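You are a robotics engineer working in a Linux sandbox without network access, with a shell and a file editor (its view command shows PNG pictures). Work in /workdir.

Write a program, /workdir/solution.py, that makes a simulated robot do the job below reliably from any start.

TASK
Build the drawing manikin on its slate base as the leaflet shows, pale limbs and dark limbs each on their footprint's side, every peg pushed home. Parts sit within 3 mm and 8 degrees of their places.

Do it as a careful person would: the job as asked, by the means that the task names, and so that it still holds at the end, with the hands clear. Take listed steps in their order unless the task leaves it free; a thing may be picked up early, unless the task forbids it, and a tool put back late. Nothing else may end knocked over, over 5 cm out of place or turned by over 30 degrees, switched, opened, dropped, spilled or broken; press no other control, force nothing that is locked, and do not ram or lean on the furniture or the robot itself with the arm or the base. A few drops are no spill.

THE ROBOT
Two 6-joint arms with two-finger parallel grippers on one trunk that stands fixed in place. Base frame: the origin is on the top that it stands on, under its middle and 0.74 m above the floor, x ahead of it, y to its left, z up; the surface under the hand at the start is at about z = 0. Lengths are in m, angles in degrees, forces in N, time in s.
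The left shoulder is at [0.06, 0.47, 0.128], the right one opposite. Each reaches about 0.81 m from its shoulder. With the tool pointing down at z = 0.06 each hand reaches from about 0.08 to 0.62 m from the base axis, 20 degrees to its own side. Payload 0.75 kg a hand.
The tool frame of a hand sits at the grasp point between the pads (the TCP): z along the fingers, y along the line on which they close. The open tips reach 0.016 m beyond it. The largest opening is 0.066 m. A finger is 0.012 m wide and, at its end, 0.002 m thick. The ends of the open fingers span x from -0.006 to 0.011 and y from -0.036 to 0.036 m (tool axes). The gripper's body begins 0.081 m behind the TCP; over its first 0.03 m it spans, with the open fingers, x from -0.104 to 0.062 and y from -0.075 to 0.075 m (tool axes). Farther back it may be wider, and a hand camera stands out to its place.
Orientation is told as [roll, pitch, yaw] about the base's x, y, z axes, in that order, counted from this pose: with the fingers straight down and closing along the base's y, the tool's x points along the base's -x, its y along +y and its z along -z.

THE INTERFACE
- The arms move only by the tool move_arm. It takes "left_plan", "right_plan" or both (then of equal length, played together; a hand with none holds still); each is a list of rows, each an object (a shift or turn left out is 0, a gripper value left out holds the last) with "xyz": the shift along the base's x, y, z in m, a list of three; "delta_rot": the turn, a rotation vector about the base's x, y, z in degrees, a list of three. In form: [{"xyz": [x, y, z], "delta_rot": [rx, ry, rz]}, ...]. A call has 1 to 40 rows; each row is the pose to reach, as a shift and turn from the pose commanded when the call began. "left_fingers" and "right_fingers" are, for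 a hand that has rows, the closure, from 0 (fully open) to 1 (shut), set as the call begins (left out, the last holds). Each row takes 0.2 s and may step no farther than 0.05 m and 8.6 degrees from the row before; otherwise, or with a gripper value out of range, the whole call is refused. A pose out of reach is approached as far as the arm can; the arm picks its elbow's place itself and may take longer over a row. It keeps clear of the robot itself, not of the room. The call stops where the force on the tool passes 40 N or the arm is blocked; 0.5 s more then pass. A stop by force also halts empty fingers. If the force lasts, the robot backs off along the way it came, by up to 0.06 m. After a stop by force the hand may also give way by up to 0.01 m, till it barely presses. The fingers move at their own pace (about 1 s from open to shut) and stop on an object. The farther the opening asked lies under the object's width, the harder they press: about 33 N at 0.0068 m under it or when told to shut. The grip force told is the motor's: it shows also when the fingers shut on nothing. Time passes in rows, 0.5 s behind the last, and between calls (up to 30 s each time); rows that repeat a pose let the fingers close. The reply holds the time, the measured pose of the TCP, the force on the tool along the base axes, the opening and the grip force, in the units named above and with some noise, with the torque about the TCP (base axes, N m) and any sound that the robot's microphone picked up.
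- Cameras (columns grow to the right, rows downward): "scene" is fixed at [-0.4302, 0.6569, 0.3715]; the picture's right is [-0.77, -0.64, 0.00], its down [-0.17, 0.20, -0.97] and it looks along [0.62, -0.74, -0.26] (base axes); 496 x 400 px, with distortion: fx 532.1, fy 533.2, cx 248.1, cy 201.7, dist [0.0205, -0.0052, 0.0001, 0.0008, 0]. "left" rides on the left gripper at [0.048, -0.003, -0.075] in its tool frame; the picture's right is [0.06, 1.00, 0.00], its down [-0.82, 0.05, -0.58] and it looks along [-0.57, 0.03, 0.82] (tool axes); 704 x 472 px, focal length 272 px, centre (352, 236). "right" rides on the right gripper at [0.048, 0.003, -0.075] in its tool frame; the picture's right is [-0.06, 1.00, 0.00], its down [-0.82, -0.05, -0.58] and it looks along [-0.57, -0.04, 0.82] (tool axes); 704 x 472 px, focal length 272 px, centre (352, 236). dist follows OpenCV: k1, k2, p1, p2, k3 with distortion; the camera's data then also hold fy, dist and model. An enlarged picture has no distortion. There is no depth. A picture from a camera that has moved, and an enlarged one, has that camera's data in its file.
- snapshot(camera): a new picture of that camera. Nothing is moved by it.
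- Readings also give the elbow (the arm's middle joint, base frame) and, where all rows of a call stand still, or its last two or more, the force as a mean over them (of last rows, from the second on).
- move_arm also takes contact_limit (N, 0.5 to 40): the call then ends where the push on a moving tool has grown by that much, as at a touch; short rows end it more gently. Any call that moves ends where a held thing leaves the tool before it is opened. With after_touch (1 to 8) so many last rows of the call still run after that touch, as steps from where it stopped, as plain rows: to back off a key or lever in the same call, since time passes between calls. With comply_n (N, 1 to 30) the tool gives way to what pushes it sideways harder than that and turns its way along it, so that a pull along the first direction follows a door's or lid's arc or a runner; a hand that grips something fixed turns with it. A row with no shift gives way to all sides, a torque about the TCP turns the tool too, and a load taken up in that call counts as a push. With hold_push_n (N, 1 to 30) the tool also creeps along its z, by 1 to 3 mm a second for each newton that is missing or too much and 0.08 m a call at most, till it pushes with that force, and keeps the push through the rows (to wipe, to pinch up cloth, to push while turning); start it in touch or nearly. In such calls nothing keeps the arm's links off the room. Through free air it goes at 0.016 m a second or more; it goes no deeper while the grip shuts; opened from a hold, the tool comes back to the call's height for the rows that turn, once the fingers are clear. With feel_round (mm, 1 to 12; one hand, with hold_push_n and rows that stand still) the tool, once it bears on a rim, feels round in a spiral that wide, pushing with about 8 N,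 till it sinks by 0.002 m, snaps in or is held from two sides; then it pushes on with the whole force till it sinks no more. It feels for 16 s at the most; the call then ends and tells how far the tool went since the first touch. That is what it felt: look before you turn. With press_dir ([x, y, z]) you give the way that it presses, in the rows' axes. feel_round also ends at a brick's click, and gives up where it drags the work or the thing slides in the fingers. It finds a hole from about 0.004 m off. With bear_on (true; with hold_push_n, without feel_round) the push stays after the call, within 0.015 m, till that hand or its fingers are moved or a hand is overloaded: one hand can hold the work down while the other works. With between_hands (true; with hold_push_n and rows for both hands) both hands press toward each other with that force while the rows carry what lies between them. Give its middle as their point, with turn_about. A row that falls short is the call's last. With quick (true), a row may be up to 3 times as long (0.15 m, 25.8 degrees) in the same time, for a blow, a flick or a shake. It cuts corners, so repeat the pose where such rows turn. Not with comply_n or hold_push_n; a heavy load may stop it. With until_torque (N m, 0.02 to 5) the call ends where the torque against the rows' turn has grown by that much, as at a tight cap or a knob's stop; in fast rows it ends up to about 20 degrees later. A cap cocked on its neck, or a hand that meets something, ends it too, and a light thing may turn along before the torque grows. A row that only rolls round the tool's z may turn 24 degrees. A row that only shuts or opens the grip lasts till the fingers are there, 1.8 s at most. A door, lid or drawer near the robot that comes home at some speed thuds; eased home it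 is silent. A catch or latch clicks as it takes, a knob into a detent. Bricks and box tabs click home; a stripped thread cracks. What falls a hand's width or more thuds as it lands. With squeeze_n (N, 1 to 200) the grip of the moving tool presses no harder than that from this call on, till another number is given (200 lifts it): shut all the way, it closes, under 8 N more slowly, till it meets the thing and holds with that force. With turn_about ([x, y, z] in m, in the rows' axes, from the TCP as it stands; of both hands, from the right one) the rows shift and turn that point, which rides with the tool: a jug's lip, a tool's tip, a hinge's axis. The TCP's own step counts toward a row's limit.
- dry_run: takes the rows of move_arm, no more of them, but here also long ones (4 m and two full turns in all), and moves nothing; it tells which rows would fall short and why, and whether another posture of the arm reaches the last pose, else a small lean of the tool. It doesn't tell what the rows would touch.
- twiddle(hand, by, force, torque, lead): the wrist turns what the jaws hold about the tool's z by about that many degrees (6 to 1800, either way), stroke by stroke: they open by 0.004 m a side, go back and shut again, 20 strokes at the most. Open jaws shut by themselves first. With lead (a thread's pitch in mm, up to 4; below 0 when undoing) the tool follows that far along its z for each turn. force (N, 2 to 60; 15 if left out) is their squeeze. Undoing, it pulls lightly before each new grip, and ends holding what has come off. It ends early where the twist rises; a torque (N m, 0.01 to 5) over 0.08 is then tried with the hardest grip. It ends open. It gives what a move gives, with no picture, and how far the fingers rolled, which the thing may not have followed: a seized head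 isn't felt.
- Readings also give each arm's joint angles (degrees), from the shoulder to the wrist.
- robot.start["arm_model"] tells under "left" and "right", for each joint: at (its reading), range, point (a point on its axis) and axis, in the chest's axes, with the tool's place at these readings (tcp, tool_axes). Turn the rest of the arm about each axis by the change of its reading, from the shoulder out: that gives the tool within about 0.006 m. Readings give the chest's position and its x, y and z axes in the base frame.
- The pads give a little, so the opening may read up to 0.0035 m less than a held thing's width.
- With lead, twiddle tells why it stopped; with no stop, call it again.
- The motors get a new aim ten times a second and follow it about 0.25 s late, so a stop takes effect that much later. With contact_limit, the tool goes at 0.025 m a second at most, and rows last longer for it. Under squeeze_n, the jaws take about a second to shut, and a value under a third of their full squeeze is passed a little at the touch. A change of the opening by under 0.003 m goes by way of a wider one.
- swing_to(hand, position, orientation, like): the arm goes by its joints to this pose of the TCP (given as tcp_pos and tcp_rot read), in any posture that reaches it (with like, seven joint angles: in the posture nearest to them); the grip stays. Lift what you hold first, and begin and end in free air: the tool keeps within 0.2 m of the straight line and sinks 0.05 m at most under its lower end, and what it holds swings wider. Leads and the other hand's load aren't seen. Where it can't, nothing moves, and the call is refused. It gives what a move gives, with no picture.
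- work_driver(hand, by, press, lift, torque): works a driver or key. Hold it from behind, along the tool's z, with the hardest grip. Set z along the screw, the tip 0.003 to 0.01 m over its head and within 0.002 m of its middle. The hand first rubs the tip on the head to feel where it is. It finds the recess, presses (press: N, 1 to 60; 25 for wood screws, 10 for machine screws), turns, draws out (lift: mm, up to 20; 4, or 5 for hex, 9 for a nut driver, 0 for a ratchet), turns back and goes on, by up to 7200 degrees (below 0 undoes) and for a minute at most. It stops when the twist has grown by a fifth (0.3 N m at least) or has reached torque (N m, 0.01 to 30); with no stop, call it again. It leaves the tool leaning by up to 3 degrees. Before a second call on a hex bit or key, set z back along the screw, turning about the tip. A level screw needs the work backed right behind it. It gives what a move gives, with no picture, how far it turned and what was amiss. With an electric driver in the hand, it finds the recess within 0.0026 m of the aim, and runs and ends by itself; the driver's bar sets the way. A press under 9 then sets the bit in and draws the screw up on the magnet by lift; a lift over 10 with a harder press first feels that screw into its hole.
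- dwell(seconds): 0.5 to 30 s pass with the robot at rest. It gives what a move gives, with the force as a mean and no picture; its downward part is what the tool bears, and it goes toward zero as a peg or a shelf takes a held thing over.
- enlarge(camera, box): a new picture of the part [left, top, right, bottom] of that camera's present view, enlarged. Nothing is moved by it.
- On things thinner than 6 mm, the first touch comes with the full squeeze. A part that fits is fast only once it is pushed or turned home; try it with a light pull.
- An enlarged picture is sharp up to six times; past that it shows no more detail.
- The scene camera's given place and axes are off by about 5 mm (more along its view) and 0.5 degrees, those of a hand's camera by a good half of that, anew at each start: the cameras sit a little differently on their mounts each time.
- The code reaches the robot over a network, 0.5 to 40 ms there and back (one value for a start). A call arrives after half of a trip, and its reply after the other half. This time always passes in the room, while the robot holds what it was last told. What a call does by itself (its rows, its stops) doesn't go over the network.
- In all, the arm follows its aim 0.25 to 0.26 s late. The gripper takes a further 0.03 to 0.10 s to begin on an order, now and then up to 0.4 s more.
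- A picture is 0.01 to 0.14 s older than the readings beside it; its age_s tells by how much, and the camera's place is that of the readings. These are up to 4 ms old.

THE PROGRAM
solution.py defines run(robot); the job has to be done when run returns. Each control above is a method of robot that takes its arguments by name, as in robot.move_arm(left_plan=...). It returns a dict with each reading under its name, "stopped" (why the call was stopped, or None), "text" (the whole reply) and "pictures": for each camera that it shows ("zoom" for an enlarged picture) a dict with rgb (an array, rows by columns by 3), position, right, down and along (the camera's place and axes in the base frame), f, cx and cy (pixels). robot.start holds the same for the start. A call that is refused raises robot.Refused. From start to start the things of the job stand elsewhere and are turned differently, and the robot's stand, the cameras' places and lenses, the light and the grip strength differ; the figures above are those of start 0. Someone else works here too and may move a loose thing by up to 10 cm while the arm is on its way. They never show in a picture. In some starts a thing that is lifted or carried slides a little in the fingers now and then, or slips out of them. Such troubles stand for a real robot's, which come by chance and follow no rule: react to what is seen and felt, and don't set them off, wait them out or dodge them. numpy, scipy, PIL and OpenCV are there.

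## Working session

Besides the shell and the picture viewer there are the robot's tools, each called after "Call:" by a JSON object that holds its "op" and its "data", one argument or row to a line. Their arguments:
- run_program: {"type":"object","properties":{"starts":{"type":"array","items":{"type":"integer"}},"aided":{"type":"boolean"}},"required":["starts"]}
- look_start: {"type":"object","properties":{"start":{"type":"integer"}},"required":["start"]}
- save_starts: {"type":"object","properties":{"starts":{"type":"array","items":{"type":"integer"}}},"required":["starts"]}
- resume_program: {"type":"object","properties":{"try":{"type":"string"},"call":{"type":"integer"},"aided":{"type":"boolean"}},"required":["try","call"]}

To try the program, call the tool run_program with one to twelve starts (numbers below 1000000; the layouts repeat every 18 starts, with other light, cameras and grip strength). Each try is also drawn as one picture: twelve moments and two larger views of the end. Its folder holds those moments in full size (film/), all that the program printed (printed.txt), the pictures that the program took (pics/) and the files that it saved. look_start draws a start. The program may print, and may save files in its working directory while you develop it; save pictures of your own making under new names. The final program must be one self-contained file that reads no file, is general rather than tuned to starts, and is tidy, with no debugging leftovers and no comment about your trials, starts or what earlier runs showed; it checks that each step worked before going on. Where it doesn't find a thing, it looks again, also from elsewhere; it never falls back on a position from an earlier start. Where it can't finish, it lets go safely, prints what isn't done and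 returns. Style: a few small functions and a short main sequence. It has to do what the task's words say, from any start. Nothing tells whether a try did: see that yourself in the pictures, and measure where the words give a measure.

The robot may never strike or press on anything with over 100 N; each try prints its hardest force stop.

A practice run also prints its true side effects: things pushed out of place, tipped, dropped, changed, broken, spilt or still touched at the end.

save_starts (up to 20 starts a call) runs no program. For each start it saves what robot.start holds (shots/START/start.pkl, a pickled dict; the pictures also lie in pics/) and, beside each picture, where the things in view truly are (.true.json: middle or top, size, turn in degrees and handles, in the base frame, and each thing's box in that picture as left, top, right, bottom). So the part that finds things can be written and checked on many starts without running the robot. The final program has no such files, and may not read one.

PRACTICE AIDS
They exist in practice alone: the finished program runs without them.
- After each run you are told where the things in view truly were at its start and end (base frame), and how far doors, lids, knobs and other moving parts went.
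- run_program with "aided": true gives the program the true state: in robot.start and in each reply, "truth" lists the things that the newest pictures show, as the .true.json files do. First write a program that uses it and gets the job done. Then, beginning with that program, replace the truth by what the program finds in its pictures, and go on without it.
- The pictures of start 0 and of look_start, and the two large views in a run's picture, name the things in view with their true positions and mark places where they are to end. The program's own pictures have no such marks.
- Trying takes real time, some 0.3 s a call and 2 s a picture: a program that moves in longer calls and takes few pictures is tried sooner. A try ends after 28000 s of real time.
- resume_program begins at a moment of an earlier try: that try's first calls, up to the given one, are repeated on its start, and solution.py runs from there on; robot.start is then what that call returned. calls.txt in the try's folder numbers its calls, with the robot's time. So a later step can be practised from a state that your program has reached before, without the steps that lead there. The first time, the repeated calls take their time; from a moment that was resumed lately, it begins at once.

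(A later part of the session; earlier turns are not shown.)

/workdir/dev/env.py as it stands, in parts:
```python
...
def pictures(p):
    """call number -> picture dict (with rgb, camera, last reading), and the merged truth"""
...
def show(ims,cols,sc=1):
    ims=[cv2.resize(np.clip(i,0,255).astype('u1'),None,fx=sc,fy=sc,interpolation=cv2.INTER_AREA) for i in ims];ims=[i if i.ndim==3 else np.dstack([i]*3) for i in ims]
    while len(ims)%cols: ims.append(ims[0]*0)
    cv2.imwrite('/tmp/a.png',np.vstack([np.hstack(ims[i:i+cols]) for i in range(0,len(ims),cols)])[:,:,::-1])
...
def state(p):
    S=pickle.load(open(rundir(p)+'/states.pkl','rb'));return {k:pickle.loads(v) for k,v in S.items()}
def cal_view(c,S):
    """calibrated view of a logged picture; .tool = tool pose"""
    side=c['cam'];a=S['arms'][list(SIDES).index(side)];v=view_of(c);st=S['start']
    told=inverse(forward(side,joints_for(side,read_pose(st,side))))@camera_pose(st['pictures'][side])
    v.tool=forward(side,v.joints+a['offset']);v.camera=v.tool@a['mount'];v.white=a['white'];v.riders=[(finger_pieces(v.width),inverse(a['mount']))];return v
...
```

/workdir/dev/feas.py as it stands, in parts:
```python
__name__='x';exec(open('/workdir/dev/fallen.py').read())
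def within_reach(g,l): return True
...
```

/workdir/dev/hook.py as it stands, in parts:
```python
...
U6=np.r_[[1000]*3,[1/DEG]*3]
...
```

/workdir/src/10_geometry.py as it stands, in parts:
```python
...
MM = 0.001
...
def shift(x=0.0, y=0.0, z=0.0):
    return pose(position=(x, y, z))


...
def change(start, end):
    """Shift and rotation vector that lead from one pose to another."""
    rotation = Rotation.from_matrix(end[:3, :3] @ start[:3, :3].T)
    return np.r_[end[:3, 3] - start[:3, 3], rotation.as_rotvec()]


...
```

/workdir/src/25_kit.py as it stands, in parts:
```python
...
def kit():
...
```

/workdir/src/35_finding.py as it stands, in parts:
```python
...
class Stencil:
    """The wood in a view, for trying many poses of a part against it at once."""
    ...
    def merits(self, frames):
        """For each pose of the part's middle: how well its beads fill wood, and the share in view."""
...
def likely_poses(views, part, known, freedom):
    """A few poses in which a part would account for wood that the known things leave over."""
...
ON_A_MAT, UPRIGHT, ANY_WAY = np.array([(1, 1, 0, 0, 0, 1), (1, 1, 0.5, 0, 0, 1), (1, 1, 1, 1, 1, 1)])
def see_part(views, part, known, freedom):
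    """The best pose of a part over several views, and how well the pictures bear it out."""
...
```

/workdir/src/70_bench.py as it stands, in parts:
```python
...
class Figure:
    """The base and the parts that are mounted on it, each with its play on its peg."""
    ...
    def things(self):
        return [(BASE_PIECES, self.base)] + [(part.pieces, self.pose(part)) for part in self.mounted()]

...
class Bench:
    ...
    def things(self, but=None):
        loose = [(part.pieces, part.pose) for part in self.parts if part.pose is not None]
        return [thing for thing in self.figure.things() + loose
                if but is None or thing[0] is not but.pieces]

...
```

Call:
{"op": "run_program", "data": {
  "starts": [2,7,12,14,16,17],
  "aided": true
}}

```text
start 2: the program ran to its end; ended at 1504 s after 922 calls; force stops 0; side effects: none; picture: runs/037_start2/film.png
truly, at the start (base frame, m): manikin base middle [0.158, -0.058, 0.015], turned -89.0 degrees; pale manikin upper arm middle [0.127, 0.187, 0.022], turned 99.0 degrees; pale manikin forearm middle [0.192, 0.122, 0.042], turned -81.0 degrees; pale manikin hand middle [0.073, 0.176, 0.028], turned -81.0 degrees; dark manikin upper arm middle [0.119, -0.273, 0.022], turned -94.0 degrees; dark manikin forearm middle [0.179, -0.204, 0.042], turned -94.0 degrees; dark manikin hand middle [0.064, -0.267, 0.028], turned 86.0 degrees; manikin pelvis middle [0.22, 0.268, 0.039], turned -81.0 degrees; pale manikin foot middle [0.073, 0.109, 0.027], turned -81.0 degrees; pale manikin shin middle [0.197, 0.189, 0.051], turned -81.0 degrees; pale manikin thigh middle [0.256, 0.137, 0.053], turned -81.0 degrees; dark manikin foot middle [0.059, -0.199, 0.027], turned -94.0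 degrees; dark manikin shin middle [0.189, -0.27, 0.051], turned -94.0 degrees; dark manikin thigh middle [0.244, -0.214, 0.053], turned -94.0 degrees; manikin chest middle [0.218, -0.347, 0.045], turned -4.0 degrees; manikin neck middle [0.062, 0.249, 0.023], turned -81.0 degrees
truly, at the end (base frame, m): manikin base middle [0.158, -0.058, 0.015], turned -89.0 degrees; pale manikin upper arm middle [0.156, 0.011, 0.303], turned 92.0 degrees; pale manikin forearm middle [0.155, 0.04, 0.338], turned -54.0 degrees; pale manikin hand middle [0.156, 0.037, 0.38], turned -91.0 degrees; dark manikin upper arm middle [0.16, -0.127, 0.303], turned -88.0 degrees; dark manikin forearm middle [0.161, -0.156, 0.338], turned -52.0 degrees; dark manikin hand middle [0.204, -0.211, 0.014], turned -41.0 degrees; manikin pelvis middle [0.158, -0.058, 0.231], turned -88.0 degrees; pale manikin foot middle [0.148, -0.041, 0.04], turned -89.0 degrees; pale manikin shin middle [0.158, -0.041, 0.09], turned -102.0 degrees; pale manikin thigh middle [0.158, -0.041, 0.167], turned -96.0 degrees; dark manikin foot middle [0.149, -0.075, 0.04], turned -89.0 degrees; dark manikin shin middle [0.159, -0.075, 0.09], turned -65.0 degrees; dark manikin thigh middle [0.159, -0.075, 0.167], turned -43.0 degrees; manikin chest middle [0.158, -0.058, 0.287], turned -88.0 degrees; manikin neck middle [0.158, -0.058, 0.327], turned -170.0 degrees
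the dark foot is not where it was
injected drop
injected drop
injected drop
injected drop
no grip reaches the dark hand
no grip reaches the dark hand
no grip reaches the dark hand
no grip reaches the dark hand
no grip reaches the dark hand
Not in place: dark hand

start 7: the program ran to its end; ended at 1476 s after 1155 calls; force stops 0; side effects: none; picture: runs/037_start7/film.png
truly, at the start (base frame, m): manikin base middle [0.169, 0.004, 0.015], turned -108.0 degrees; pale manikin upper arm middle [0.123, 0.245, 0.022], turned 102.0 degrees; pale manikin forearm middle [0.191, 0.183, 0.042], turned -78.0 degrees; pale manikin hand middle [0.069, 0.232, 0.028], turned -78.0 degrees; dark manikin upper arm middle [0.122, -0.222, 0.022], turned -87.0 degrees; dark manikin forearm middle [0.173, -0.146, 0.042], turned -87.0 degrees; dark manikin hand middle [0.067, -0.224, 0.028], turned 93.0 degrees; manikin pelvis middle [0.213, 0.331, 0.039], turned -78.0 degrees; pale manikin foot middle [0.073, 0.164, 0.027], turned -78.0 degrees; pale manikin shin middle [0.193, 0.25, 0.051], turned -78.0 degrees; pale manikin thigh middle [0.254, 0.201, 0.053], turned -78.0 degrees; dark manikin foot middle [0.054, -0.157, 0.027], turned -87.0 degrees; dark manikin shin middle [0.192, -0.21, 0.051], turned -87.0 degrees; dark manikin thigh middle [0.238, -0.147, 0.053], turned -87.0 degrees; manikin chest middle [0.231, -0.283, 0.045], turned 3.0 degrees; manikin neck middle [0.055, 0.304, 0.023], turned -78.0 degrees
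truly, at the end (base frame, m): manikin base middle [0.169, 0.004, 0.015], turned -108.0 degrees; pale manikin upper arm middle [0.191, 0.069, 0.303], turned 72.0 degrees; pale manikin forearm middle [0.2, 0.097, 0.338], turned -69.0 degrees; pale manikin hand middle [0.199, 0.095, 0.38], turned -108.0 degrees; dark manikin upper arm middle [0.148, -0.062, 0.303], turned -108.0 degrees; dark manikin forearm middle [0.139, -0.089, 0.338], turned -112.0 degrees; dark manikin hand middle [-0.022, -0.213, 0.005], turned 90.0 degrees; manikin pelvis middle [0.169, 0.004, 0.231], turned -108.0 degrees; pale manikin foot middle [0.165, 0.023, 0.04], turned -108.0 degrees; pale manikin shin middle [0.174, 0.02, 0.09], turned -90.0 degrees; pale manikin thigh middle [0.174, 0.02, 0.167], turned -83.0 degrees; dark manikin foot middle [0.154, -0.009, 0.04], turned -108.0 degrees; dark manikin shin middle [0.164, -0.012, 0.09], turned -74.0 degrees; dark manikin thigh middle [0.164, -0.012, 0.167], turned -95.0 degrees; manikin chest middle [0.169, 0.004, 0.287], turned -108.0 degrees; manikin neck middle [0.169, 0.004, 0.327], turned -139.0 degrees
injected drop
injected drop
injected drop
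injected drop
injected drop
injected drop
no grip reaches the dark hand
no grip reaches the dark hand
no grip reaches the dark hand
no grip reaches the dark hand
no grip reaches the dark hand
Not in place: dark hand

start 12: the program ran to its end; ended at 2256 s after 1341 calls; force stops 0; side effects: none; picture: runs/037_start12/film.png
truly, at the start (base frame, m): manikin base middle [0.21, -0.058, 0.015], turned -75.0 degrees; pale manikin upper arm middle [0.104, 0.188, 0.022], turned 99.0 degrees; pale manikin forearm middle [0.17, 0.124, 0.042], turned -81.0 degrees; pale manikin hand middle [0.05, 0.178, 0.028], turned -81.0 degrees; dark manikin upper arm middle [0.132, -0.281, 0.022], turned -91.0 degrees; dark manikin forearm middle [0.189, -0.208, 0.042], turned -91.0 degrees; dark manikin hand middle [0.077, -0.278, 0.028], turned 89.0 degrees; manikin pelvis middle [0.197, 0.27, 0.039], turned -81.0 degrees; pale manikin foot middle [0.05, 0.11, 0.027], turned -81.0 degrees; pale manikin shin middle [0.174, 0.19, 0.051], turned -81.0 degrees; pale manikin thigh middle [0.233, 0.139, 0.053], turned -81.0 degrees; dark manikin foot middle [0.069, -0.211, 0.027], turned -91.0 degrees; dark manikin shin middle [0.202, -0.274, 0.051], turned -91.0 degrees; dark manikin thigh middle [0.254, -0.215, 0.053], turned -91.0 degrees; manikin chest middle [0.235, -0.35, 0.045], turned -1.0 degrees; manikin neck middle [0.038, 0.25, 0.023], turned -81.0 degrees
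truly, at the end (base frame, m): manikin base middle [0.21, -0.058, 0.015], turned -75.0 degrees; pale manikin upper arm middle [0.193, 0.009, 0.303], turned 105.0 degrees; pale manikin forearm middle [0.185, 0.037, 0.338], turned -93.0 degrees; pale manikin hand middle [0.186, 0.034, 0.38], turned -74.0 degrees; dark manikin upper arm middle [0.228, -0.124, 0.303], turned -75.0 degrees; dark manikin forearm middle [0.235, -0.152, 0.338], turned -67.0 degrees; dark manikin hand middle [0.078, -0.272, 0.028], turned 88.0 degrees; manikin pelvis middle [0.21, -0.058, 0.231], turned -75.0 degrees; pale manikin foot middle [0.196, -0.044, 0.04], turned -75.0 degrees; pale manikin shin middle [0.206, -0.041, 0.09], turned 157.0 degrees; pale manikin thigh middle [0.206, -0.041, 0.167], turned -93.0 degrees; dark manikin foot middle [0.205, -0.077, 0.04], turned -76.0 degrees; dark manikin shin middle [0.214, -0.074, 0.09], turned -29.0 degrees; dark manikin thigh middle [0.215, -0.075, 0.167], turned -27.0 degrees; manikin chest middle [0.21, -0.058, 0.287], turned -75.0 degrees; manikin neck middle [0.21, -0.058, 0.327], turned -167.0 degrees
injected drop
injected drop
the right hand falls short
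injected drop
injected drop
the pale upper arm does not show in the hand
injected drop
injected drop
injected drop
the right hand falls short
the dark hand is nowhere to be seen
the dark hand is nowhere to be seen
the dark hand is nowhere to be seen
the dark hand is nowhere to be seen
the dark hand is nowhere to be seen
Not in place: dark hand

start 14: the program ran to its end; ended at 967 s after 403 calls; force stops 0; side effects: none; picture: runs/037_start14/film.png
truly, at the start (base frame, m): manikin base middle [0.167, 0.006, 0.015], turned -64.0 degrees; pale manikin upper arm middle [0.109, 0.226, 0.022], turned 87.0 degrees; pale manikin forearm middle [0.161, 0.149, 0.042], turned -93.0 degrees; pale manikin hand middle [0.054, 0.226, 0.028], turned -93.0 degrees; dark manikin upper arm middle [0.104, -0.237, 0.022], turned -77.0 degrees; dark manikin forearm middle [0.141, -0.153, 0.042], turned -77.0 degrees; dark manikin hand middle [0.05, -0.247, 0.028], turned 103.0 degrees; manikin pelvis middle [0.217, 0.287, 0.039], turned -93.0 degrees; pale manikin foot middle [0.041, 0.16, 0.027], turned -93.0 degrees; pale manikin shin middle [0.179, 0.214, 0.051], turned -93.0 degrees; pale manikin thigh middle [0.226, 0.151, 0.053], turned -93.0 degrees; dark manikin foot middle [0.025, -0.184, 0.027], turned -77.0 degrees; dark manikin shin middle [0.17, -0.213, 0.051], turned -77.0 degrees; dark manikin thigh middle [0.206, -0.143, 0.053], turned -77.0 degrees; manikin chest middle [0.221, -0.278, 0.045], turned 13.0 degrees; manikin neck middle [0.057, 0.299, 0.023], turned -93.0 degrees
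truly, at the end (base frame, m): manikin base middle [0.167, 0.006, 0.015], turned -64.0 degrees; pale manikin upper arm middle [0.109, 0.226, 0.022], turned 87.0 degrees; pale manikin forearm middle [0.161, 0.149, 0.042], turned -93.0 degrees; pale manikin hand middle [0.054, 0.226, 0.028], turned -93.0 degrees; dark manikin upper arm middle [0.104, -0.237, 0.022], turned -77.0 degrees; dark manikin forearm middle [0.141, -0.153, 0.042], turned -77.0 degrees; dark manikin hand middle [0.05, -0.247, 0.028], turned 103.0 degrees; manikin pelvis middle [0.217, 0.287, 0.039], turned -93.0 degrees; pale manikin foot middle [0.151, 0.016, 0.04], turned -64.0 degrees; pale manikin shin middle [0.179, 0.214, 0.051], turned -93.0 degrees; pale manikin thigh middle [0.226, 0.151, 0.053], turned -93.0 degrees; dark manikin foot middle [-0.052, -0.182, 0.007], turned -133.0 degrees; dark manikin shin middle [0.17, -0.213, 0.051], turned -77.0 degrees; dark manikin thigh middle [0.206, -0.143, 0.053], turned -77.0 degrees; manikin chest middle [0.221, -0.278, 0.045], turned 13.0 degrees; manikin neck middle [0.057, 0.299, 0.023], turned -93.0 degrees
injected drop
the dark foot is nowhere to be seen
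the dark foot is nowhere to be seen
the dark foot is nowhere to be seen
the dark foot is nowhere to be seen
the dark foot is nowhere to be seen
Not in place: dark foot, pale shin, dark shin, pale thigh, dark thigh, pelvis, chest, neck, head, pale upper arm, dark upper arm, pale forearm, dark forearm, pale hand, dark hand

start 16: the program ran to its end; ended at 1296 s after 917 calls; force stops 0; side effects: none; picture: runs/037_start16/film.png
truly, at the start (base frame, m): manikin base middle [0.162, -0.041, 0.015], turned -64.0 degrees; pale manikin upper arm middle [0.138, 0.168, 0.022], turned 91.0 degrees; pale manikin forearm middle [0.194, 0.095, 0.042], turned -89.0 degrees; pale manikin hand middle [0.083, 0.166, 0.028], turned -89.0 degrees; dark manikin upper arm middle [0.113, -0.269, 0.022], turned -85.0 degrees; dark manikin forearm middle [0.162, -0.191, 0.042], turned -85.0 degrees; dark manikin hand middle [0.058, -0.272, 0.028], turned 95.0 degrees; manikin pelvis middle [0.242, 0.236, 0.039], turned -89.0 degrees; pale manikin foot middle [0.074, 0.098, 0.027], turned -89.0 degrees; pale manikin shin middle [0.208, 0.16, 0.051], turned -89.0 degrees; pale manikin thigh middle [0.259, 0.101, 0.053], turned -89.0 degrees; dark manikin foot middle [0.042, -0.206, 0.027], turned -85.0 degrees; dark manikin shin middle [0.182, -0.255, 0.051], turned -85.0 degrees; dark manikin thigh middle [0.227, -0.191, 0.053], turned -85.0 degrees; manikin chest middle [0.223, -0.326, 0.045], turned 5.0 degrees; manikin neck middle [0.082, 0.238, 0.023], turned -89.0 degrees
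truly, at the end (base frame, m): manikin base middle [0.162, -0.041, 0.015], turned -64.0 degrees; pale manikin upper arm middle [0.132, 0.021, 0.303], turned 116.0 degrees; pale manikin forearm middle [0.119, 0.047, 0.338], turned -121.0 degrees; pale manikin hand middle [0.12, 0.045, 0.38], turned -64.0 degrees; dark manikin upper arm middle [0.192, -0.103, 0.303], turned -64.0 degrees; dark manikin forearm middle [0.205, -0.129, 0.338], turned -83.0 degrees; dark manikin hand middle [0.203, -0.127, 0.38], turned 116.0 degrees; manikin pelvis middle [0.162, -0.041, 0.231], turned -64.0 degrees; pale manikin foot middle [0.146, -0.03, 0.04], turned -64.0 degrees; pale manikin shin middle [0.155, -0.025, 0.09], turned -114.0 degrees; pale manikin thigh middle [0.155, -0.025, 0.167], turned -94.0 degrees; dark manikin foot middle [0.16, -0.06, 0.04], turned -64.0 degrees; dark manikin shin middle [0.17, -0.056, 0.09], turned -31.0 degrees; dark manikin thigh middle [0.17, -0.056, 0.167], turned -20.0 degrees; manikin chest middle [0.162, -0.041, 0.287], turned -64.0 degrees; manikin neck middle [0.162, -0.041, 0.327], turned 19.0 degrees
injected drop
the pale foot is not where it was
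injected drop

start 17: the program ran to its end; ended at 1791 s after 1464 calls; force stops 0; side effects: none; picture: runs/037_start17/film.png
truly, at the start (base frame, m): manikin base middle [0.167, 0.028, 0.015], turned -88.0 degrees; pale manikin upper arm middle [0.103, 0.271, 0.022], turned 100.0 degrees; pale manikin forearm middle [0.17, 0.208, 0.042], turned -80.0 degrees; pale manikin hand middle [0.049, 0.26, 0.028], turned -80.0 degrees; dark manikin upper arm middle [0.1, -0.173, 0.022], turned -88.0 degrees; dark manikin forearm middle [0.153, -0.098, 0.042], turned -88.0 degrees; dark manikin hand middle [0.045, -0.173, 0.028], turned 92.0 degrees; manikin pelvis middle [0.195, 0.355, 0.039], turned -80.0 degrees; pale manikin foot middle [0.051, 0.192, 0.027], turned -80.0 degrees; pale manikin shin middle [0.174, 0.275, 0.051], turned -80.0 degrees; pale manikin thigh middle [0.234, 0.224, 0.053], turned -80.0 degrees; dark manikin foot middle [0.033, -0.106, 0.027], turned -88.0 degrees; dark manikin shin middle [0.17, -0.162, 0.051], turned -88.0 degrees; dark manikin thigh middle [0.218, -0.101, 0.053], turned -88.0 degrees; manikin chest middle [0.207, -0.236, 0.045], turned 2.0 degrees; manikin neck middle [0.037, 0.332, 0.023], turned -80.0 degrees
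truly, at the end (base frame, m): manikin base middle [0.167, 0.028, 0.015], turned -88.0 degrees; pale manikin upper arm middle [0.165, 0.096, 0.303], turned 92.0 degrees; pale manikin forearm middle [0.164, 0.125, 0.338], turned -67.0 degrees; pale manikin hand middle [0.165, 0.123, 0.38], turned -87.0 degrees; dark manikin upper arm middle [0.17, -0.041, 0.303], turned -88.0 degrees; dark manikin forearm middle [0.171, -0.07, 0.338], turned -75.0 degrees; dark manikin hand middle [0.039, -0.166, 0.014], turned 102.0 degrees; manikin pelvis middle [0.168, 0.028, 0.231], turned -88.0 degrees; pale manikin foot middle [0.156, 0.044, 0.04], turned -89.0 degrees; pale manikin shin middle [0.166, 0.045, 0.09], turned -97.0 degrees; pale manikin thigh middle [0.167, 0.045, 0.167], turned -116.0 degrees; dark manikin foot middle [0.158, 0.01, 0.04], turned -88.0 degrees; dark manikin shin middle [0.168, 0.011, 0.09], turned -72.0 degrees; dark manikin thigh middle [0.168, 0.011, 0.167], turned -79.0 degrees; manikin chest middle [0.168, 0.028, 0.287], turned -88.0 degrees; manikin neck middle [0.168, 0.028, 0.327], turned 17.0 degrees
the dark foot is not where it was
injected drop
injected drop
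injected drop
the fingers did not close on the head as they should
injected drop
injected drop
injected drop
no grip reaches the dark hand
no grip reaches the dark hand
no grip reaches the dark hand
no grip reaches the dark hand
no grip reaches the dark hand
no grip reaches the dark hand
Not in place: dark hand
```

```bash
cd /workdir && cat dev/odd.py dev/d.py; for r in 2 7 17; do echo == $r; grep -E "TROUBLE|examined|fallen|put |RESEAT|MISSED|NOTE move_arm \{'(left|right|stopped)" runs/037_start$r/dbg.txt | cut -c1-130 | awk '!s[$2 $3 $4 $5 $6]++ || /injected/' | head -28; done
```

```text
"""odd.py prefix: unusual lines of all runs with that prefix"""
import re,sys,glob,numpy as np
for r in sorted(glob.glob('/workdir/runs/'+sys.argv[1]+'*')):
    print(r.split('/')[-1]);part='';last=0
    for l in open(r+'/dbg.txt'):
        l=re.sub(r'(\.\d)\d(?=[^\[]*\])',r'\1',re.sub(' +',' ',l.strip()))
        if '=====' in l: part=l.split('=====')[1].strip()
        n=np.array(re.findall(r'-?\d+\.?\d*',l),float)
        if '] held' in l and (np.abs(n[1:4]).max()>2.2 or np.abs(n[4:7]).max()>2.5 or n[7]<0.62): print('  ',part,l)
        if '] check' in l and (np.abs(n[1:4]).max()>2 or np.abs(n[4:7]).max()>3 or min(n[7:9])<0.6): print('  ',part,l)
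        if 'NOTE' in l and 'snap' not in l or 'MOVED' in l or 'Error' in l or 'REFUSED' in l: print('  ',part,l[:170])
"""d.py run [from-part [to-part]]: compact view of dbg.txt"""
import sys,re,glob
run=sorted(glob.glob('/workdir/runs/'+sys.argv[1]+'*'))[0];on=len(sys.argv)<3;o=[]
def flush():
    if o: print('   ',' | '.join(o));o.clear()
for l in open(run+'/dbg.txt'):
    if '=====' in l:
        if not on and sys.argv[2] in l: on=True
        elif on and len(sys.argv)>3 and sys.argv[3] in l: break
    if not on or '] route' in l or 'grasp err' in l: continue
    if '] down' in l:
        n=re.findall(r'-?\d+\.?\d*',l);o.append(('' if o else '[%s] '%n[0])+'%.1f,%.1f,%.1f p%d F%d'%tuple(float(n[i]) for i in(1,2,3,7,10))+(' t'+n[-1] if 'tilt' in l and n[-1]!='0' else ''));continue
    if "'heard': 'snap'" in l: o.append('SNAP');continue
    flush();print(re.sub(r'(\.\d)\d(?=[^\[]*\])',r'\1',re.sub(r' +',' ',l.rstrip()))[:150])
flush()
== 2
[89] TROUBLE the dark foot is not where it was
[104] fallen dark foot 0.89 0.06 vs truth [ 3.7 -1.   1.  -0.   0.1  0.7] tilt 0
[110] examined dark foot 0.89 0.02 vs truth [ 3.4 -0.7 -0.3  0.  -0.   0.6] tilt 0
[158] TROUBLE injected drop
[173] fallen pale shin 0.91 84.35 vs truth mid [ 0.7 -1.1 -0.1] tilt 84
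[179] examined pale shin 0.90 83.95 vs truth mid [ 0.4  0.2 -0.2] tilt 84
[191] put left 0.00 [-122.32   11.41  143.45   53.67   79.75 -158.2 ] [115.46 254.28   9.  ]
[210] examined pale shin 0.90 0.13 vs truth [ -0.2   0.5   0.   -0.2  -0.1 146.4] tilt 0
[289] TROUBLE injected drop
[304] fallen pale thigh 0.83 85.02 vs truth mid [1.2 0.1 2. ] tilt 85
[310] examined pale thigh 0.89 84.75 vs truth mid [ 0.1 -0.6 -0.1] tilt 85
[324] put left 0.00 [-56.36  25.71 103.79 -44.38  86.48 137.71] [121.13 114.14   9.  ]
[348] examined pale thigh 0.86 0.13 vs truth [  0.7  -0.2  -0.3  -0.2  -0.  143.6] tilt 0
[489] fallen neck 0.82 0.03 vs truth [  0.7  -1.7  -0.3   0.    0.  -79.3] tilt 0
[495] examined neck 0.89 0.07 vs truth [  1.    0.4  -1.2  -0.1   0.  156.2] tilt 0
[717] TROUBLE injected drop
[732] fallen dark forearm 0.84 0.08 vs truth [   3.4    0.3   -1.    -0.    -0.1 -163.8] tilt 0
[738] examined dark forearm 0.82 0.17 vs truth [   3.2    0.6    0.2   -0.1    0.2 -169.6] tilt 0
[815] fallen dark hand 0.77 0.02 vs truth [ 3.4 -2.3 -0.1  0.   0.  -0.1] tilt 0
[821] examined dark hand 0.79 0.11 vs truth [ 4.  -1.6 -0.1  0.1 -0.1  0.7] tilt 0
[837] TROUBLE injected drop
[852] fallen dark hand 0.89 100.55 vs truth mid [ 3.3  0.6 -1.1] tilt 98
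[856] examined dark hand 0.84 97.91 vs truth mid [3.5 1.3 0.2] tilt 98
[856] TROUBLE no grip reaches the dark hand
[868] fallen dark hand 0.89 101.08 vs truth mid [ 3.5  0.7 -1.3] tilt 98
[872] examined dark hand 0.85 98.45 vs truth mid [ 3.4  1.3 -0.3] tilt 98
[884] fallen dark hand 0.88 99.77 vs truth mid [ 3.1  1.1 -1.4] tilt 98
[888] examined dark hand 0.84 98.21 vs truth mid [ 3.6  1.5 -0. ] tilt 98
== 7
[67] TROUBLE injected drop
[82] fallen pale foot 0.85 93.84 vs truth mid [ 6.9 -1.8 -0. ] tilt 93
[88] examined pale foot 0.86 92.81 vs truth mid [ 5.4 -2.1 -0.3] tilt 93
[100] put left 19.34 [-113.02   24.39  116.57   46.94   83.12 -145.67] [ 86.18 159.36  11.85]
[125] examined pale foot 0.89 0.06 vs truth [ 5.8 -3.1 -1.  -0.1  0.   0.1] tilt 0
[170] TROUBLE injected drop
[185] fallen dark foot 0.89 0.08 vs truth [ 6.1 -3.4 -0.7  0.   0.1  0.1] tilt 0
[191] examined dark foot 0.86 0.25 vs truth [ 7.1 -2.  -0.1  0.2  0.2  0. ] tilt 0
[365] TROUBLE injected drop
[380] fallen pelvis 0.92 0.05 vs truth [   6.6   -0.6    1.1    0.1    0.  -179.3] tilt 0
[386] examined pelvis 0.89 0.08 vs truth [   5.8   -2.5    0.4    0.1   -0.  -179.3] tilt 0
[513] MISSED 
[555] TROUBLE injected drop
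[570] fallen pale upper arm 0.93 0.00 vs truth [ 6.1 -1.4 -0.3 -0.   0.   0.3] tilt 0
[576] examined pale upper arm 0.90 0.10 vs truth [ 4.9 -2.2 -0.3 -0.1 -0.   0.3] tilt 0
[704] TROUBLE injected drop
[719] fallen dark forearm 0.89 0.19 vs truth [ 7.7 -1.4 -2.4  0.   0.2 42.1] tilt 0
[725] examined dark forearm 0.84 0.34 vs truth [  7.   -1.2  -1.7   0.2   0.2 -10.5] tilt 0
[810] TROUBLE injected drop
[825] fallen dark hand 0.89 98.42 vs truth mid [ 6.5 -5.4  0.4] tilt 98
[831] examined dark hand 0.89 98.03 vs truth mid [ 6.4 -2.9  0.6] tilt 98
[881] TROUBLE no grip reaches the dark hand
[893] fallen dark hand 0.89 98.93 vs truth mid [ 6.5 -5.3  0.7] tilt 98
[899] examined dark hand 0.89 97.95 vs truth mid [ 6.6 -2.6 -0. ] tilt 98
[961] fallen dark hand 0.90 98.99 vs truth mid [ 6.1 -5.1 -0.4] tilt 98
[967] examined dark hand 0.90 98.20 vs truth mid [ 6.4 -2.3  0.3] tilt 98
[1029] fallen dark hand 0.81 46.59 vs truth mid [ 7.2 -5.2 -1.2] tilt 98
[1035] examined dark hand 0.89 97.62 vs truth mid [ 6.2 -2.7  0.1] tilt 98
== 17
[94] TROUBLE the dark foot is not where it was
[109] fallen dark foot 0.88 0.09 vs truth [ 5.7 -1.6  1.1 -0.1 -0.   1.3] tilt 0
[115] examined dark foot 0.89 0.16 vs truth [ 6.4  0.2  0.1  0.2 -0.   0.8] tilt 0
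[235] TROUBLE injected drop
[250] fallen pale thigh 0.93 0.22 vs truth [ 5.1 -0.1  2.1  0.1 -0.2 11.8] tilt 0
[256] examined pale thigh 0.90 0.28 vs truth [  3.8  -1.2   0.6   0.1  -0.3 -61.3] tilt 0
[407] TROUBLE injected drop
[422] fallen neck 0.87 86.37 vs truth mid [ 5.2 -1.6 -0.5] tilt 93
[428] examined neck 0.90 92.60 vs truth mid [ 5.5 -0.6 -1.9] tilt 93
[441] put left 7.72 [-116.91   22.15  119.94   39.34   81.92 -150.14] [ 65.42 192.8   10.06]
[466] examined neck 0.89 0.09 vs truth [   4.9   -0.2   -1.5    0.1   -0.  -103.3] tilt 0
[521] TROUBLE injected drop
[538] fallen head 0.84 83.21 
[544] examined head 0.82 85.10 
[557] TROUBLE the fingers did not close on the head as they should
[574] fallen head 0.92 81.45 
[580] examined head 0.94 84.79 
[592] put right 0.00 [ 78.47  18.3  115.5  -29.96  84.15 149.8 ] [ 212.51 -236.79    9.  ]
[615] examined head 0.93 0.08 
[669] TROUBLE injected drop
[684] fallen pale upper arm 0.93 0.00 vs truth [ 4.5 -0.4 -0.7  0.  -0.   0.5] tilt 0
[690] examined pale upper arm 0.94 0.08 vs truth [ 4.8 -0.2 -1.6  0.  -0.1  0.5] tilt 0
[824] TROUBLE injected drop
[839] fallen dark forearm 0.83 0.05 vs truth [  5.8   1.6  -4.   -0.1  -0.  -89.2] tilt 0
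[845] examined dark forearm 0.88 0.16 vs truth [  6.4  -0.2   0.2  -0.1  -0.2 152.4] tilt 0
[892] TROUBLE injected drop
[907] fallen pale hand 0.90 0.08 vs truth [ 5.6 -0.4  1.1  0.  -0.1  0.8] tilt 0
[913] examined pale hand 0.85 0.22 vs truth [ 4.8  0.8 -1.6  0.1 -0.2  0.6] tilt 0
```

```bash
cd /workdir && grep -B8 -A1 "falls short" runs/037_start12/dbg.txt | grep -v "route\|down" | cut -c1-250; python3 dev/d.py 037_start12 "dark hand" | sed -n 1,50p | grep -E "seen|fallen|exam|TROU"| head -12;  grep -B6 "does not show" runs/037_start12/dbg.txt | cut -c1-200; grep "seen dark hand" runs/037*/dbg.txt | cut -c1-80 | awk -F: '!s[$1]++'
```

```text
[460] ===== head 460
[460] costs [ 8.69  8.99 14.46 14.6 ]
[479] grip right 50.00 [  56.22    5.46  138.98   13.94   84.27 -169.47] [ 66.99 -14.44  91.53   6.93  53.2   -8.8 ]
[482] locate [-0.11  0.79 -0.11  0.   -0.06 -1.95] 0.83 0.99 
[485] locate [-0.48 -0.17 -0.37  0.12  0.08 -1.49] 0.82 0.98 
[486] NOTE move_arm {'right hand out of reach, approached as far as the arm can': "row 1 (row 1: the arm would meet the robot's body; short by 0.004 m and 0.0 degrees)"}
[486] TROUBLE the right hand falls short
--
[1045] ===== dark hand 1045
[1045] costs [ 8.08  9.89 15.98 17.72]
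[1050] grip right 25.00 [ 81.07 -35.13 163.94   5.83  26.42 -10.65] [ 48.73  -3.38  65.63  21.29 101.9  -48.34]
[1053] locate [-0.49  1.89 -2.5   0.04  0.08  0.56] 0.50 0.93 vs truth [ 2.9  1.9 -2.9  0.1  0.1 -0.4] tilt 0
[1056] locate [ 0.48 -0.29  2.26  0.03  0.06  1.84] 0.50 0.89 vs truth [ 3.4  1.6 -0.6  0.1  0.2  1.5] tilt 0
[1057] NOTE move_arm {'right hand out of reach, approached as far as the arm can': "row 3 (row 3: the arm would meet the robot's body; short by 0.004 m and 0.0 degrees)"}
[1057] TROUBLE the right hand falls short
[1057] TROUBLE the right hand falls short
[1072] fallen dark hand 0.21 0.00 vs truth [-150.5 300.2 0.6 0. -0. -55.2] tilt 0
[1081] fallen dark hand 0.24 79.43 vs truth [-133.1 513. -9. 73.1 63.6 -107.1] tilt 0
[1098] fallen dark hand 0.19 65.14 vs truth [-138.5 203.8 -15.1 -43.9 -51.9 -53.9] tilt 0
[1115] fallen dark hand 0.17 55.39 vs truth [-134.6 346.7 -13.3 48.4 46.4 -113.2] tilt 0
[1115] TROUBLE the dark hand is nowhere to be seen
[1128] fallen dark hand 0.27 39.64 vs truth [-126.3 197.7 7.4 -32.1 -26.6 -61. ] tilt 0
[1137] fallen dark hand 0.24 74.28 vs truth [-134.3 513.1 -10.4 63.3 67.9 -114.8] tilt 0
[1154] fallen dark hand 0.19 49.59 vs truth [-137.6 216.6 -14.2 -35.6 -37.2 -51.4] tilt 0
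[1171] fallen dark hand 0.17 122.91 vs truth [-131.5 336.5 7.4 -91.3 107.8 70.4] tilt 0
[1171] TROUBLE the dark hand is nowhere to be seen
[1184] fallen dark hand 0.23 0.01 vs truth [-130.2 199.5 -3. -0. 0. -56.4] tilt 0
[678] down [ 0.22  0.33 13.67  0.21  0.01 -0.03] 2 [-3.9, 12.1, -2.1] tilt 2
[679] down [ 0.61 -0.22 13.71  0.09  0.07 -0.06] 2 [3.6, -11.6, 8.4] tilt 1
[679] MISSED TRUE [ 5.   1.1 21.1 -1. ] tilt 15
[682] figure [ 0.09  1.18  1.31 -0.34 -0.24 -0.52] 0.88 pp(0.0,-0.1,0.0,-0.9)
[682] held [-0.11  0.11  0.08 -0.15  0.48 -0.44] 0.31
[682] held [-0.95  0.22  1.43 -2.12 20.51 -3.03] 0.29
[682] TROUBLE the pale upper arm does not show in the hand
runs/037_start12/dbg.txt:[53] seen dark hand 0.81 vs truth [ 2.8 -0.7 -0.5  0.  
runs/037_start14/dbg.txt:[53] seen dark hand 0.84 vs truth [-5.1 -1.4  1.6  0.1 
runs/037_start16/dbg.txt:[53] seen dark hand 0.81 vs truth [7.4 1.1 0.1 0.  0.  
runs/037_start17/dbg.txt:[53] seen dark hand 0.82 vs truth [ 5.1 -2.3 -0.1  0.  
runs/037_start2/dbg.txt:[53] seen dark hand 0.77 vs truth [ 3.2 -1.7 -0.3  0.   
runs/037_start7/dbg.txt:[53] seen dark hand 0.79 vs truth [ 7.  -4.4 -0.7  0.   
```

```bash
cd /workdir && cat > dev/wv.py <<'E'
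# python3 dev/wv.py run cols scale first last : pictures with wood contours
__name__='x';exec(open('/workdir/dev/fallen.py').read())
run=sys.argv[1];S=state(run);S=S[min(S)];pics=pictures(run)[0];ims=[];R=list(map(int,sys.argv[4:]))
for c in pics:
    if any(a<=c<=b for a,b in zip(R[::2],R[1::2])):
        v=cal_view(pics[c],S);im=(255*(np.clip(v.image,0,255)/255)**.8).astype('u1')
        for tone,col in((1,(0,0,255)),(2,(255,0,255))):
            cv2.drawContours(im,cv2.findContours((v.wood==tone).astype('u1'),cv2.RETR_LIST,cv2.CHAIN_APPROX_NONE)[0],-1,col,1)
        im=cv2.resize(im,(704,472));cv2.putText(im,str(c),(5,25),0,.8,(255,255,0),2);ims.append(im)
show(ims,int(sys.argv[2]),float(sys.argv[3]))
E
python3 dev/wv.py 037_start12 3 .9 1052 1072
```

```text
(no output)
```

View /tmp/a.png

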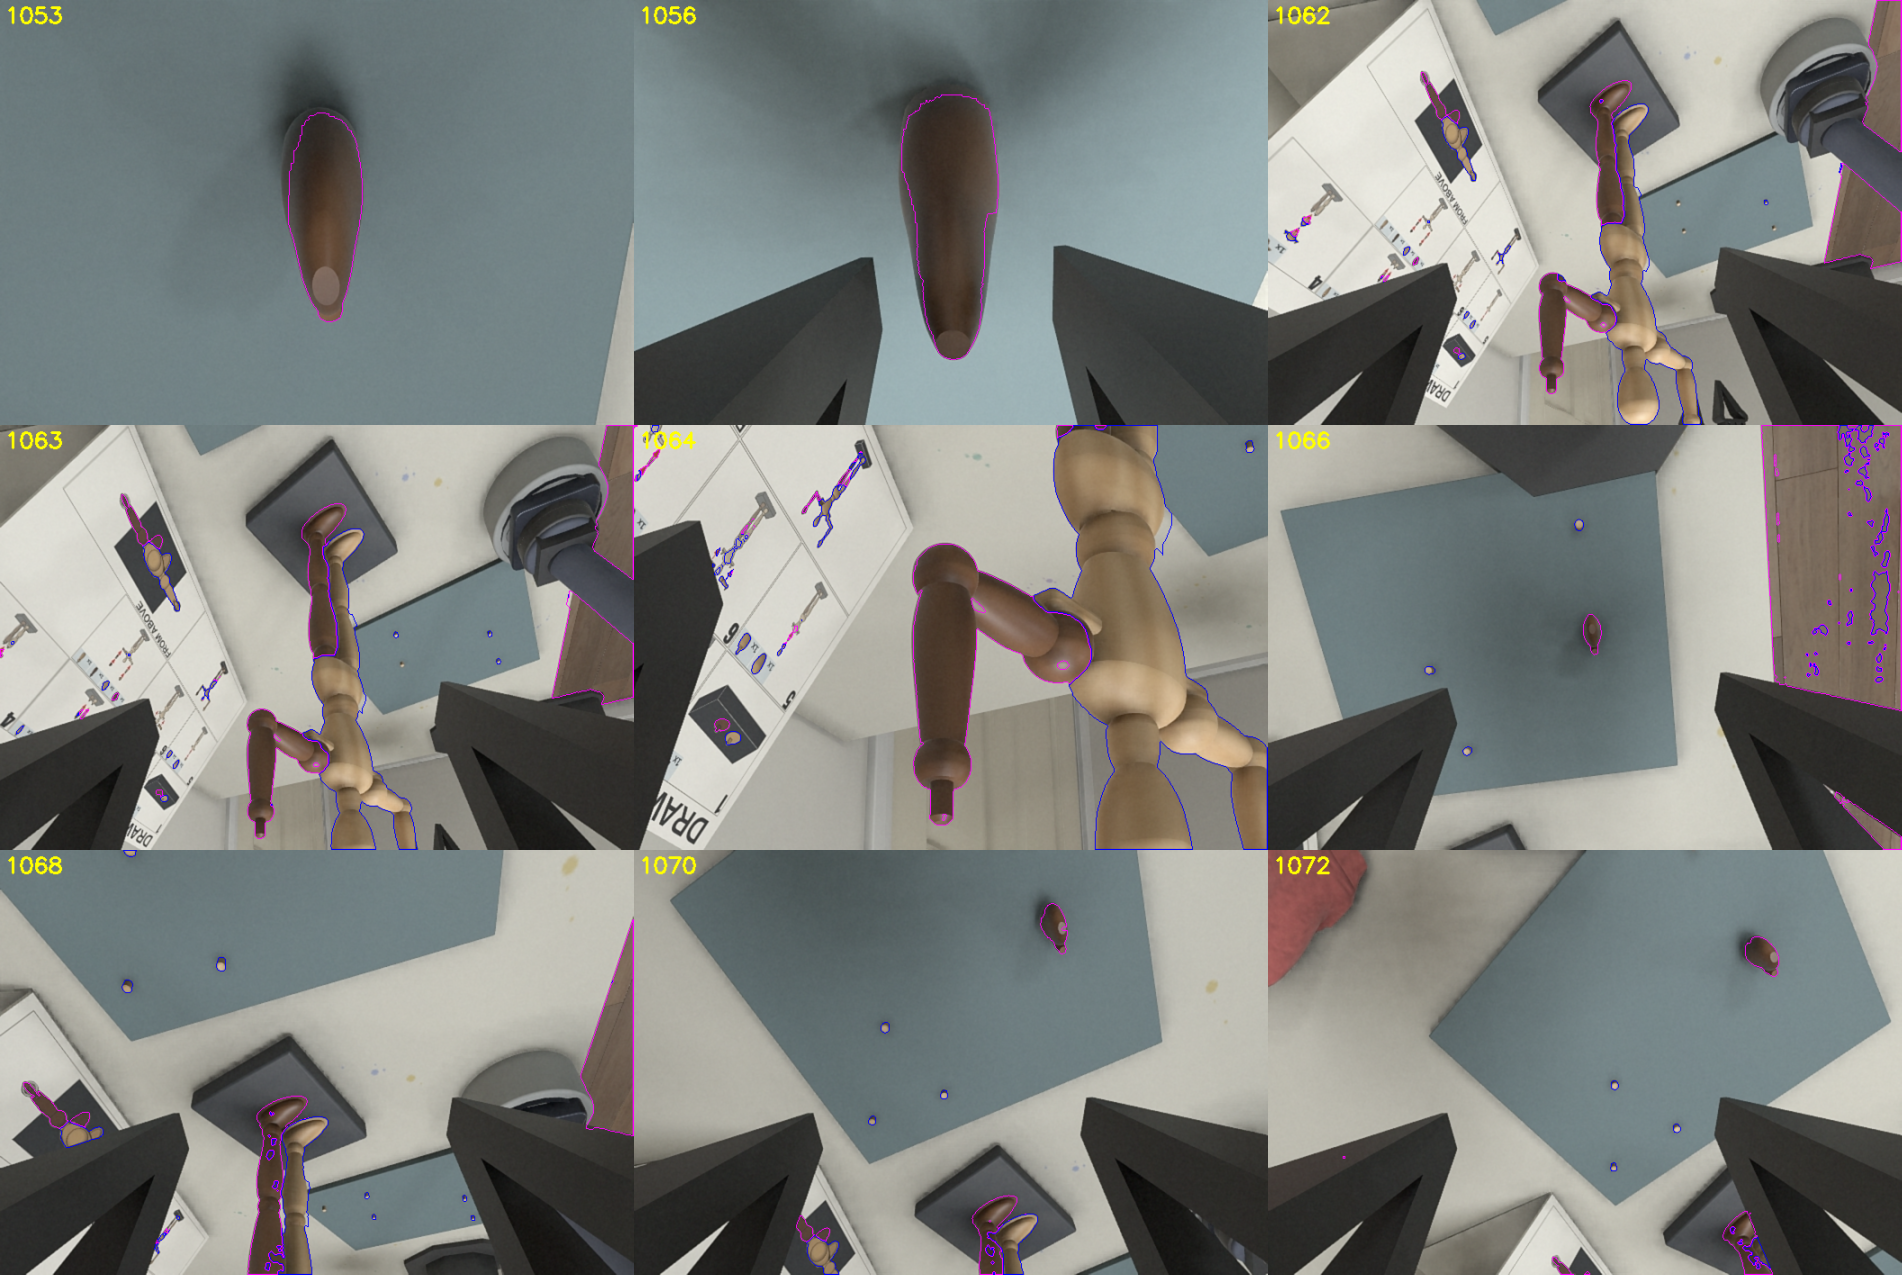

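```bash
cd /workdir && cat > /tmp/t.py <<'E'
__name__='x';exec(open('/workdir/dev/fallen.py').read())
run='037_start12';S=state(run);S=S[max(S)];pics=pictures(run)[0];parts=kit();part=parts[-1]
for p in parts[:-1]: p.mounted=True
known=Figure(parts,S['base']).things();views=[cal_view(pics[c],S) for c in (1066,1068,1070,1072)]
ref=S['parts'][-1]['pose'];st=[Stencil(v,part,known) for v in views]
G=np.array([shift(x*MM,y*MM)@ref@shift(*part.middle) for x in np.arange(-4,4,.25) for y in np.arange(-4,4,.25)])
m=np.array([s.merits(G) for s in st]);print(m.max(2),(m.sum(0)[0]/(m.sum(0)[1]+1)).max())
for fr in (ON_A_MAT,ANY_WAY):
  for g in likely_poses(views,part,known,fr):
    m=np.sum([s.merits((g@shift(*part.middle))[None]) for s in st],0);print(change(ref,g)*U6,m[0]/(m[1]+1))
print(see_part(views,part,known,ON_A_MAT)[1])
E
python3 /tmp/t.py; python3 dev/wv.py 037_start14 4 .6 118 150
```

```text
Traceback (most recent call last):
  File "/tmp/t.py", line 6, in <module>
    G=np.array([shift(x*MM,y*MM)@ref@shift(*part.middle) for x in np.arange(-4,4,.25) for y in np.arange(-4,4,.25)])
                ~~~~~~~~~~~~~~~~^~~~
ValueError: matmul: Input operand 1 does not have enough dimensions (has 0, gufunc core with signature (n?,k),(k,m?)->(n?,m?) requires 1)
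```

View /tmp/a.png

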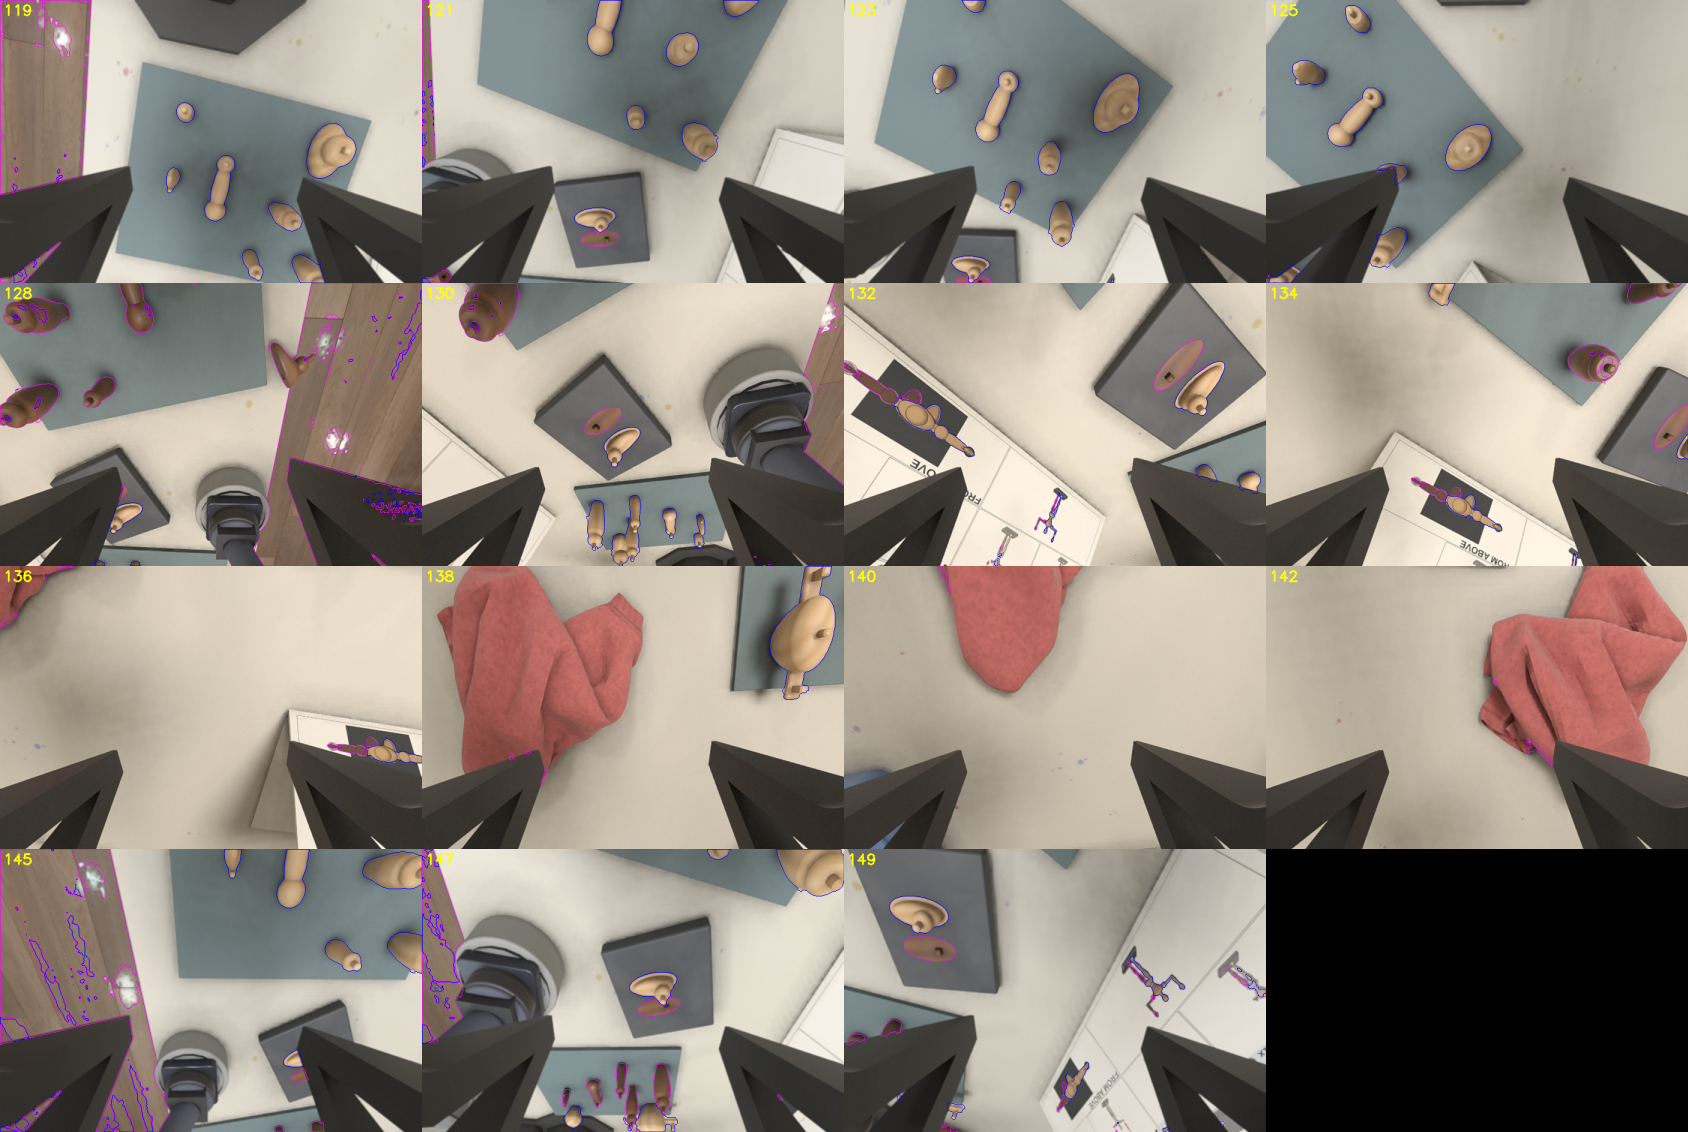

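```bash
cd /workdir && sed -i 's/S=S\[max(S)\]/S=S[1045]/' /tmp/t.py && python3 /tmp/t.py
```

```text
[[0.51 1.  ]
 [0.   0.  ]
 [0.47 1.  ]
 [0.63 1.  ]] 0.38620063955186196
[-130.22  230.94    0.45   -0.04   -0.05  -49.84] [0.54]
[-153.38  299.15    0.45   -0.05   -0.04  -59.54] [0.52]
[-150.67  281.47    0.45   -0.05   -0.04  -63.6 ] [0.51]
[-148.98  284.22    0.45   -0.04   -0.05  -37.44] [0.51]
[-132.37  237.67    0.45   -0.06   -0.04  -77.7 ] [0.5]
[-130.07  185.45    0.45   -0.04   -0.05  -42.99] [0.5]
[-148.06  292.4     0.45    0.06   -0.05  133.17] [0.47]
[-131.9   194.5     0.45   -0.06   -0.03  -79.15] [0.47]
[-133.68  237.83   -7.03  -21.23  -32.06  -60.72] [0.65]
[-139.43  248.99  -16.25  -21.61  -29.1   -57.18] [0.65]
[-123.84  252.16   36.93  100.6   118.15  -73.44] [0.65]
[-130.99  258.89   -7.62    6.31  -41.68  -52.89] [0.65]
[-116.6   242.05   27.76 -109.08  -93.14  104.81] [0.65]
[-114.16  237.47   30.81  -99.24  -97.01  105.94] [0.64]
[-143.81  299.71   -5.48   89.74  120.14  -90.86] [0.64]
[-124.58   62.67   19.97   74.51   73.05 -114.75] [0.64]
0.23233050274611816
```

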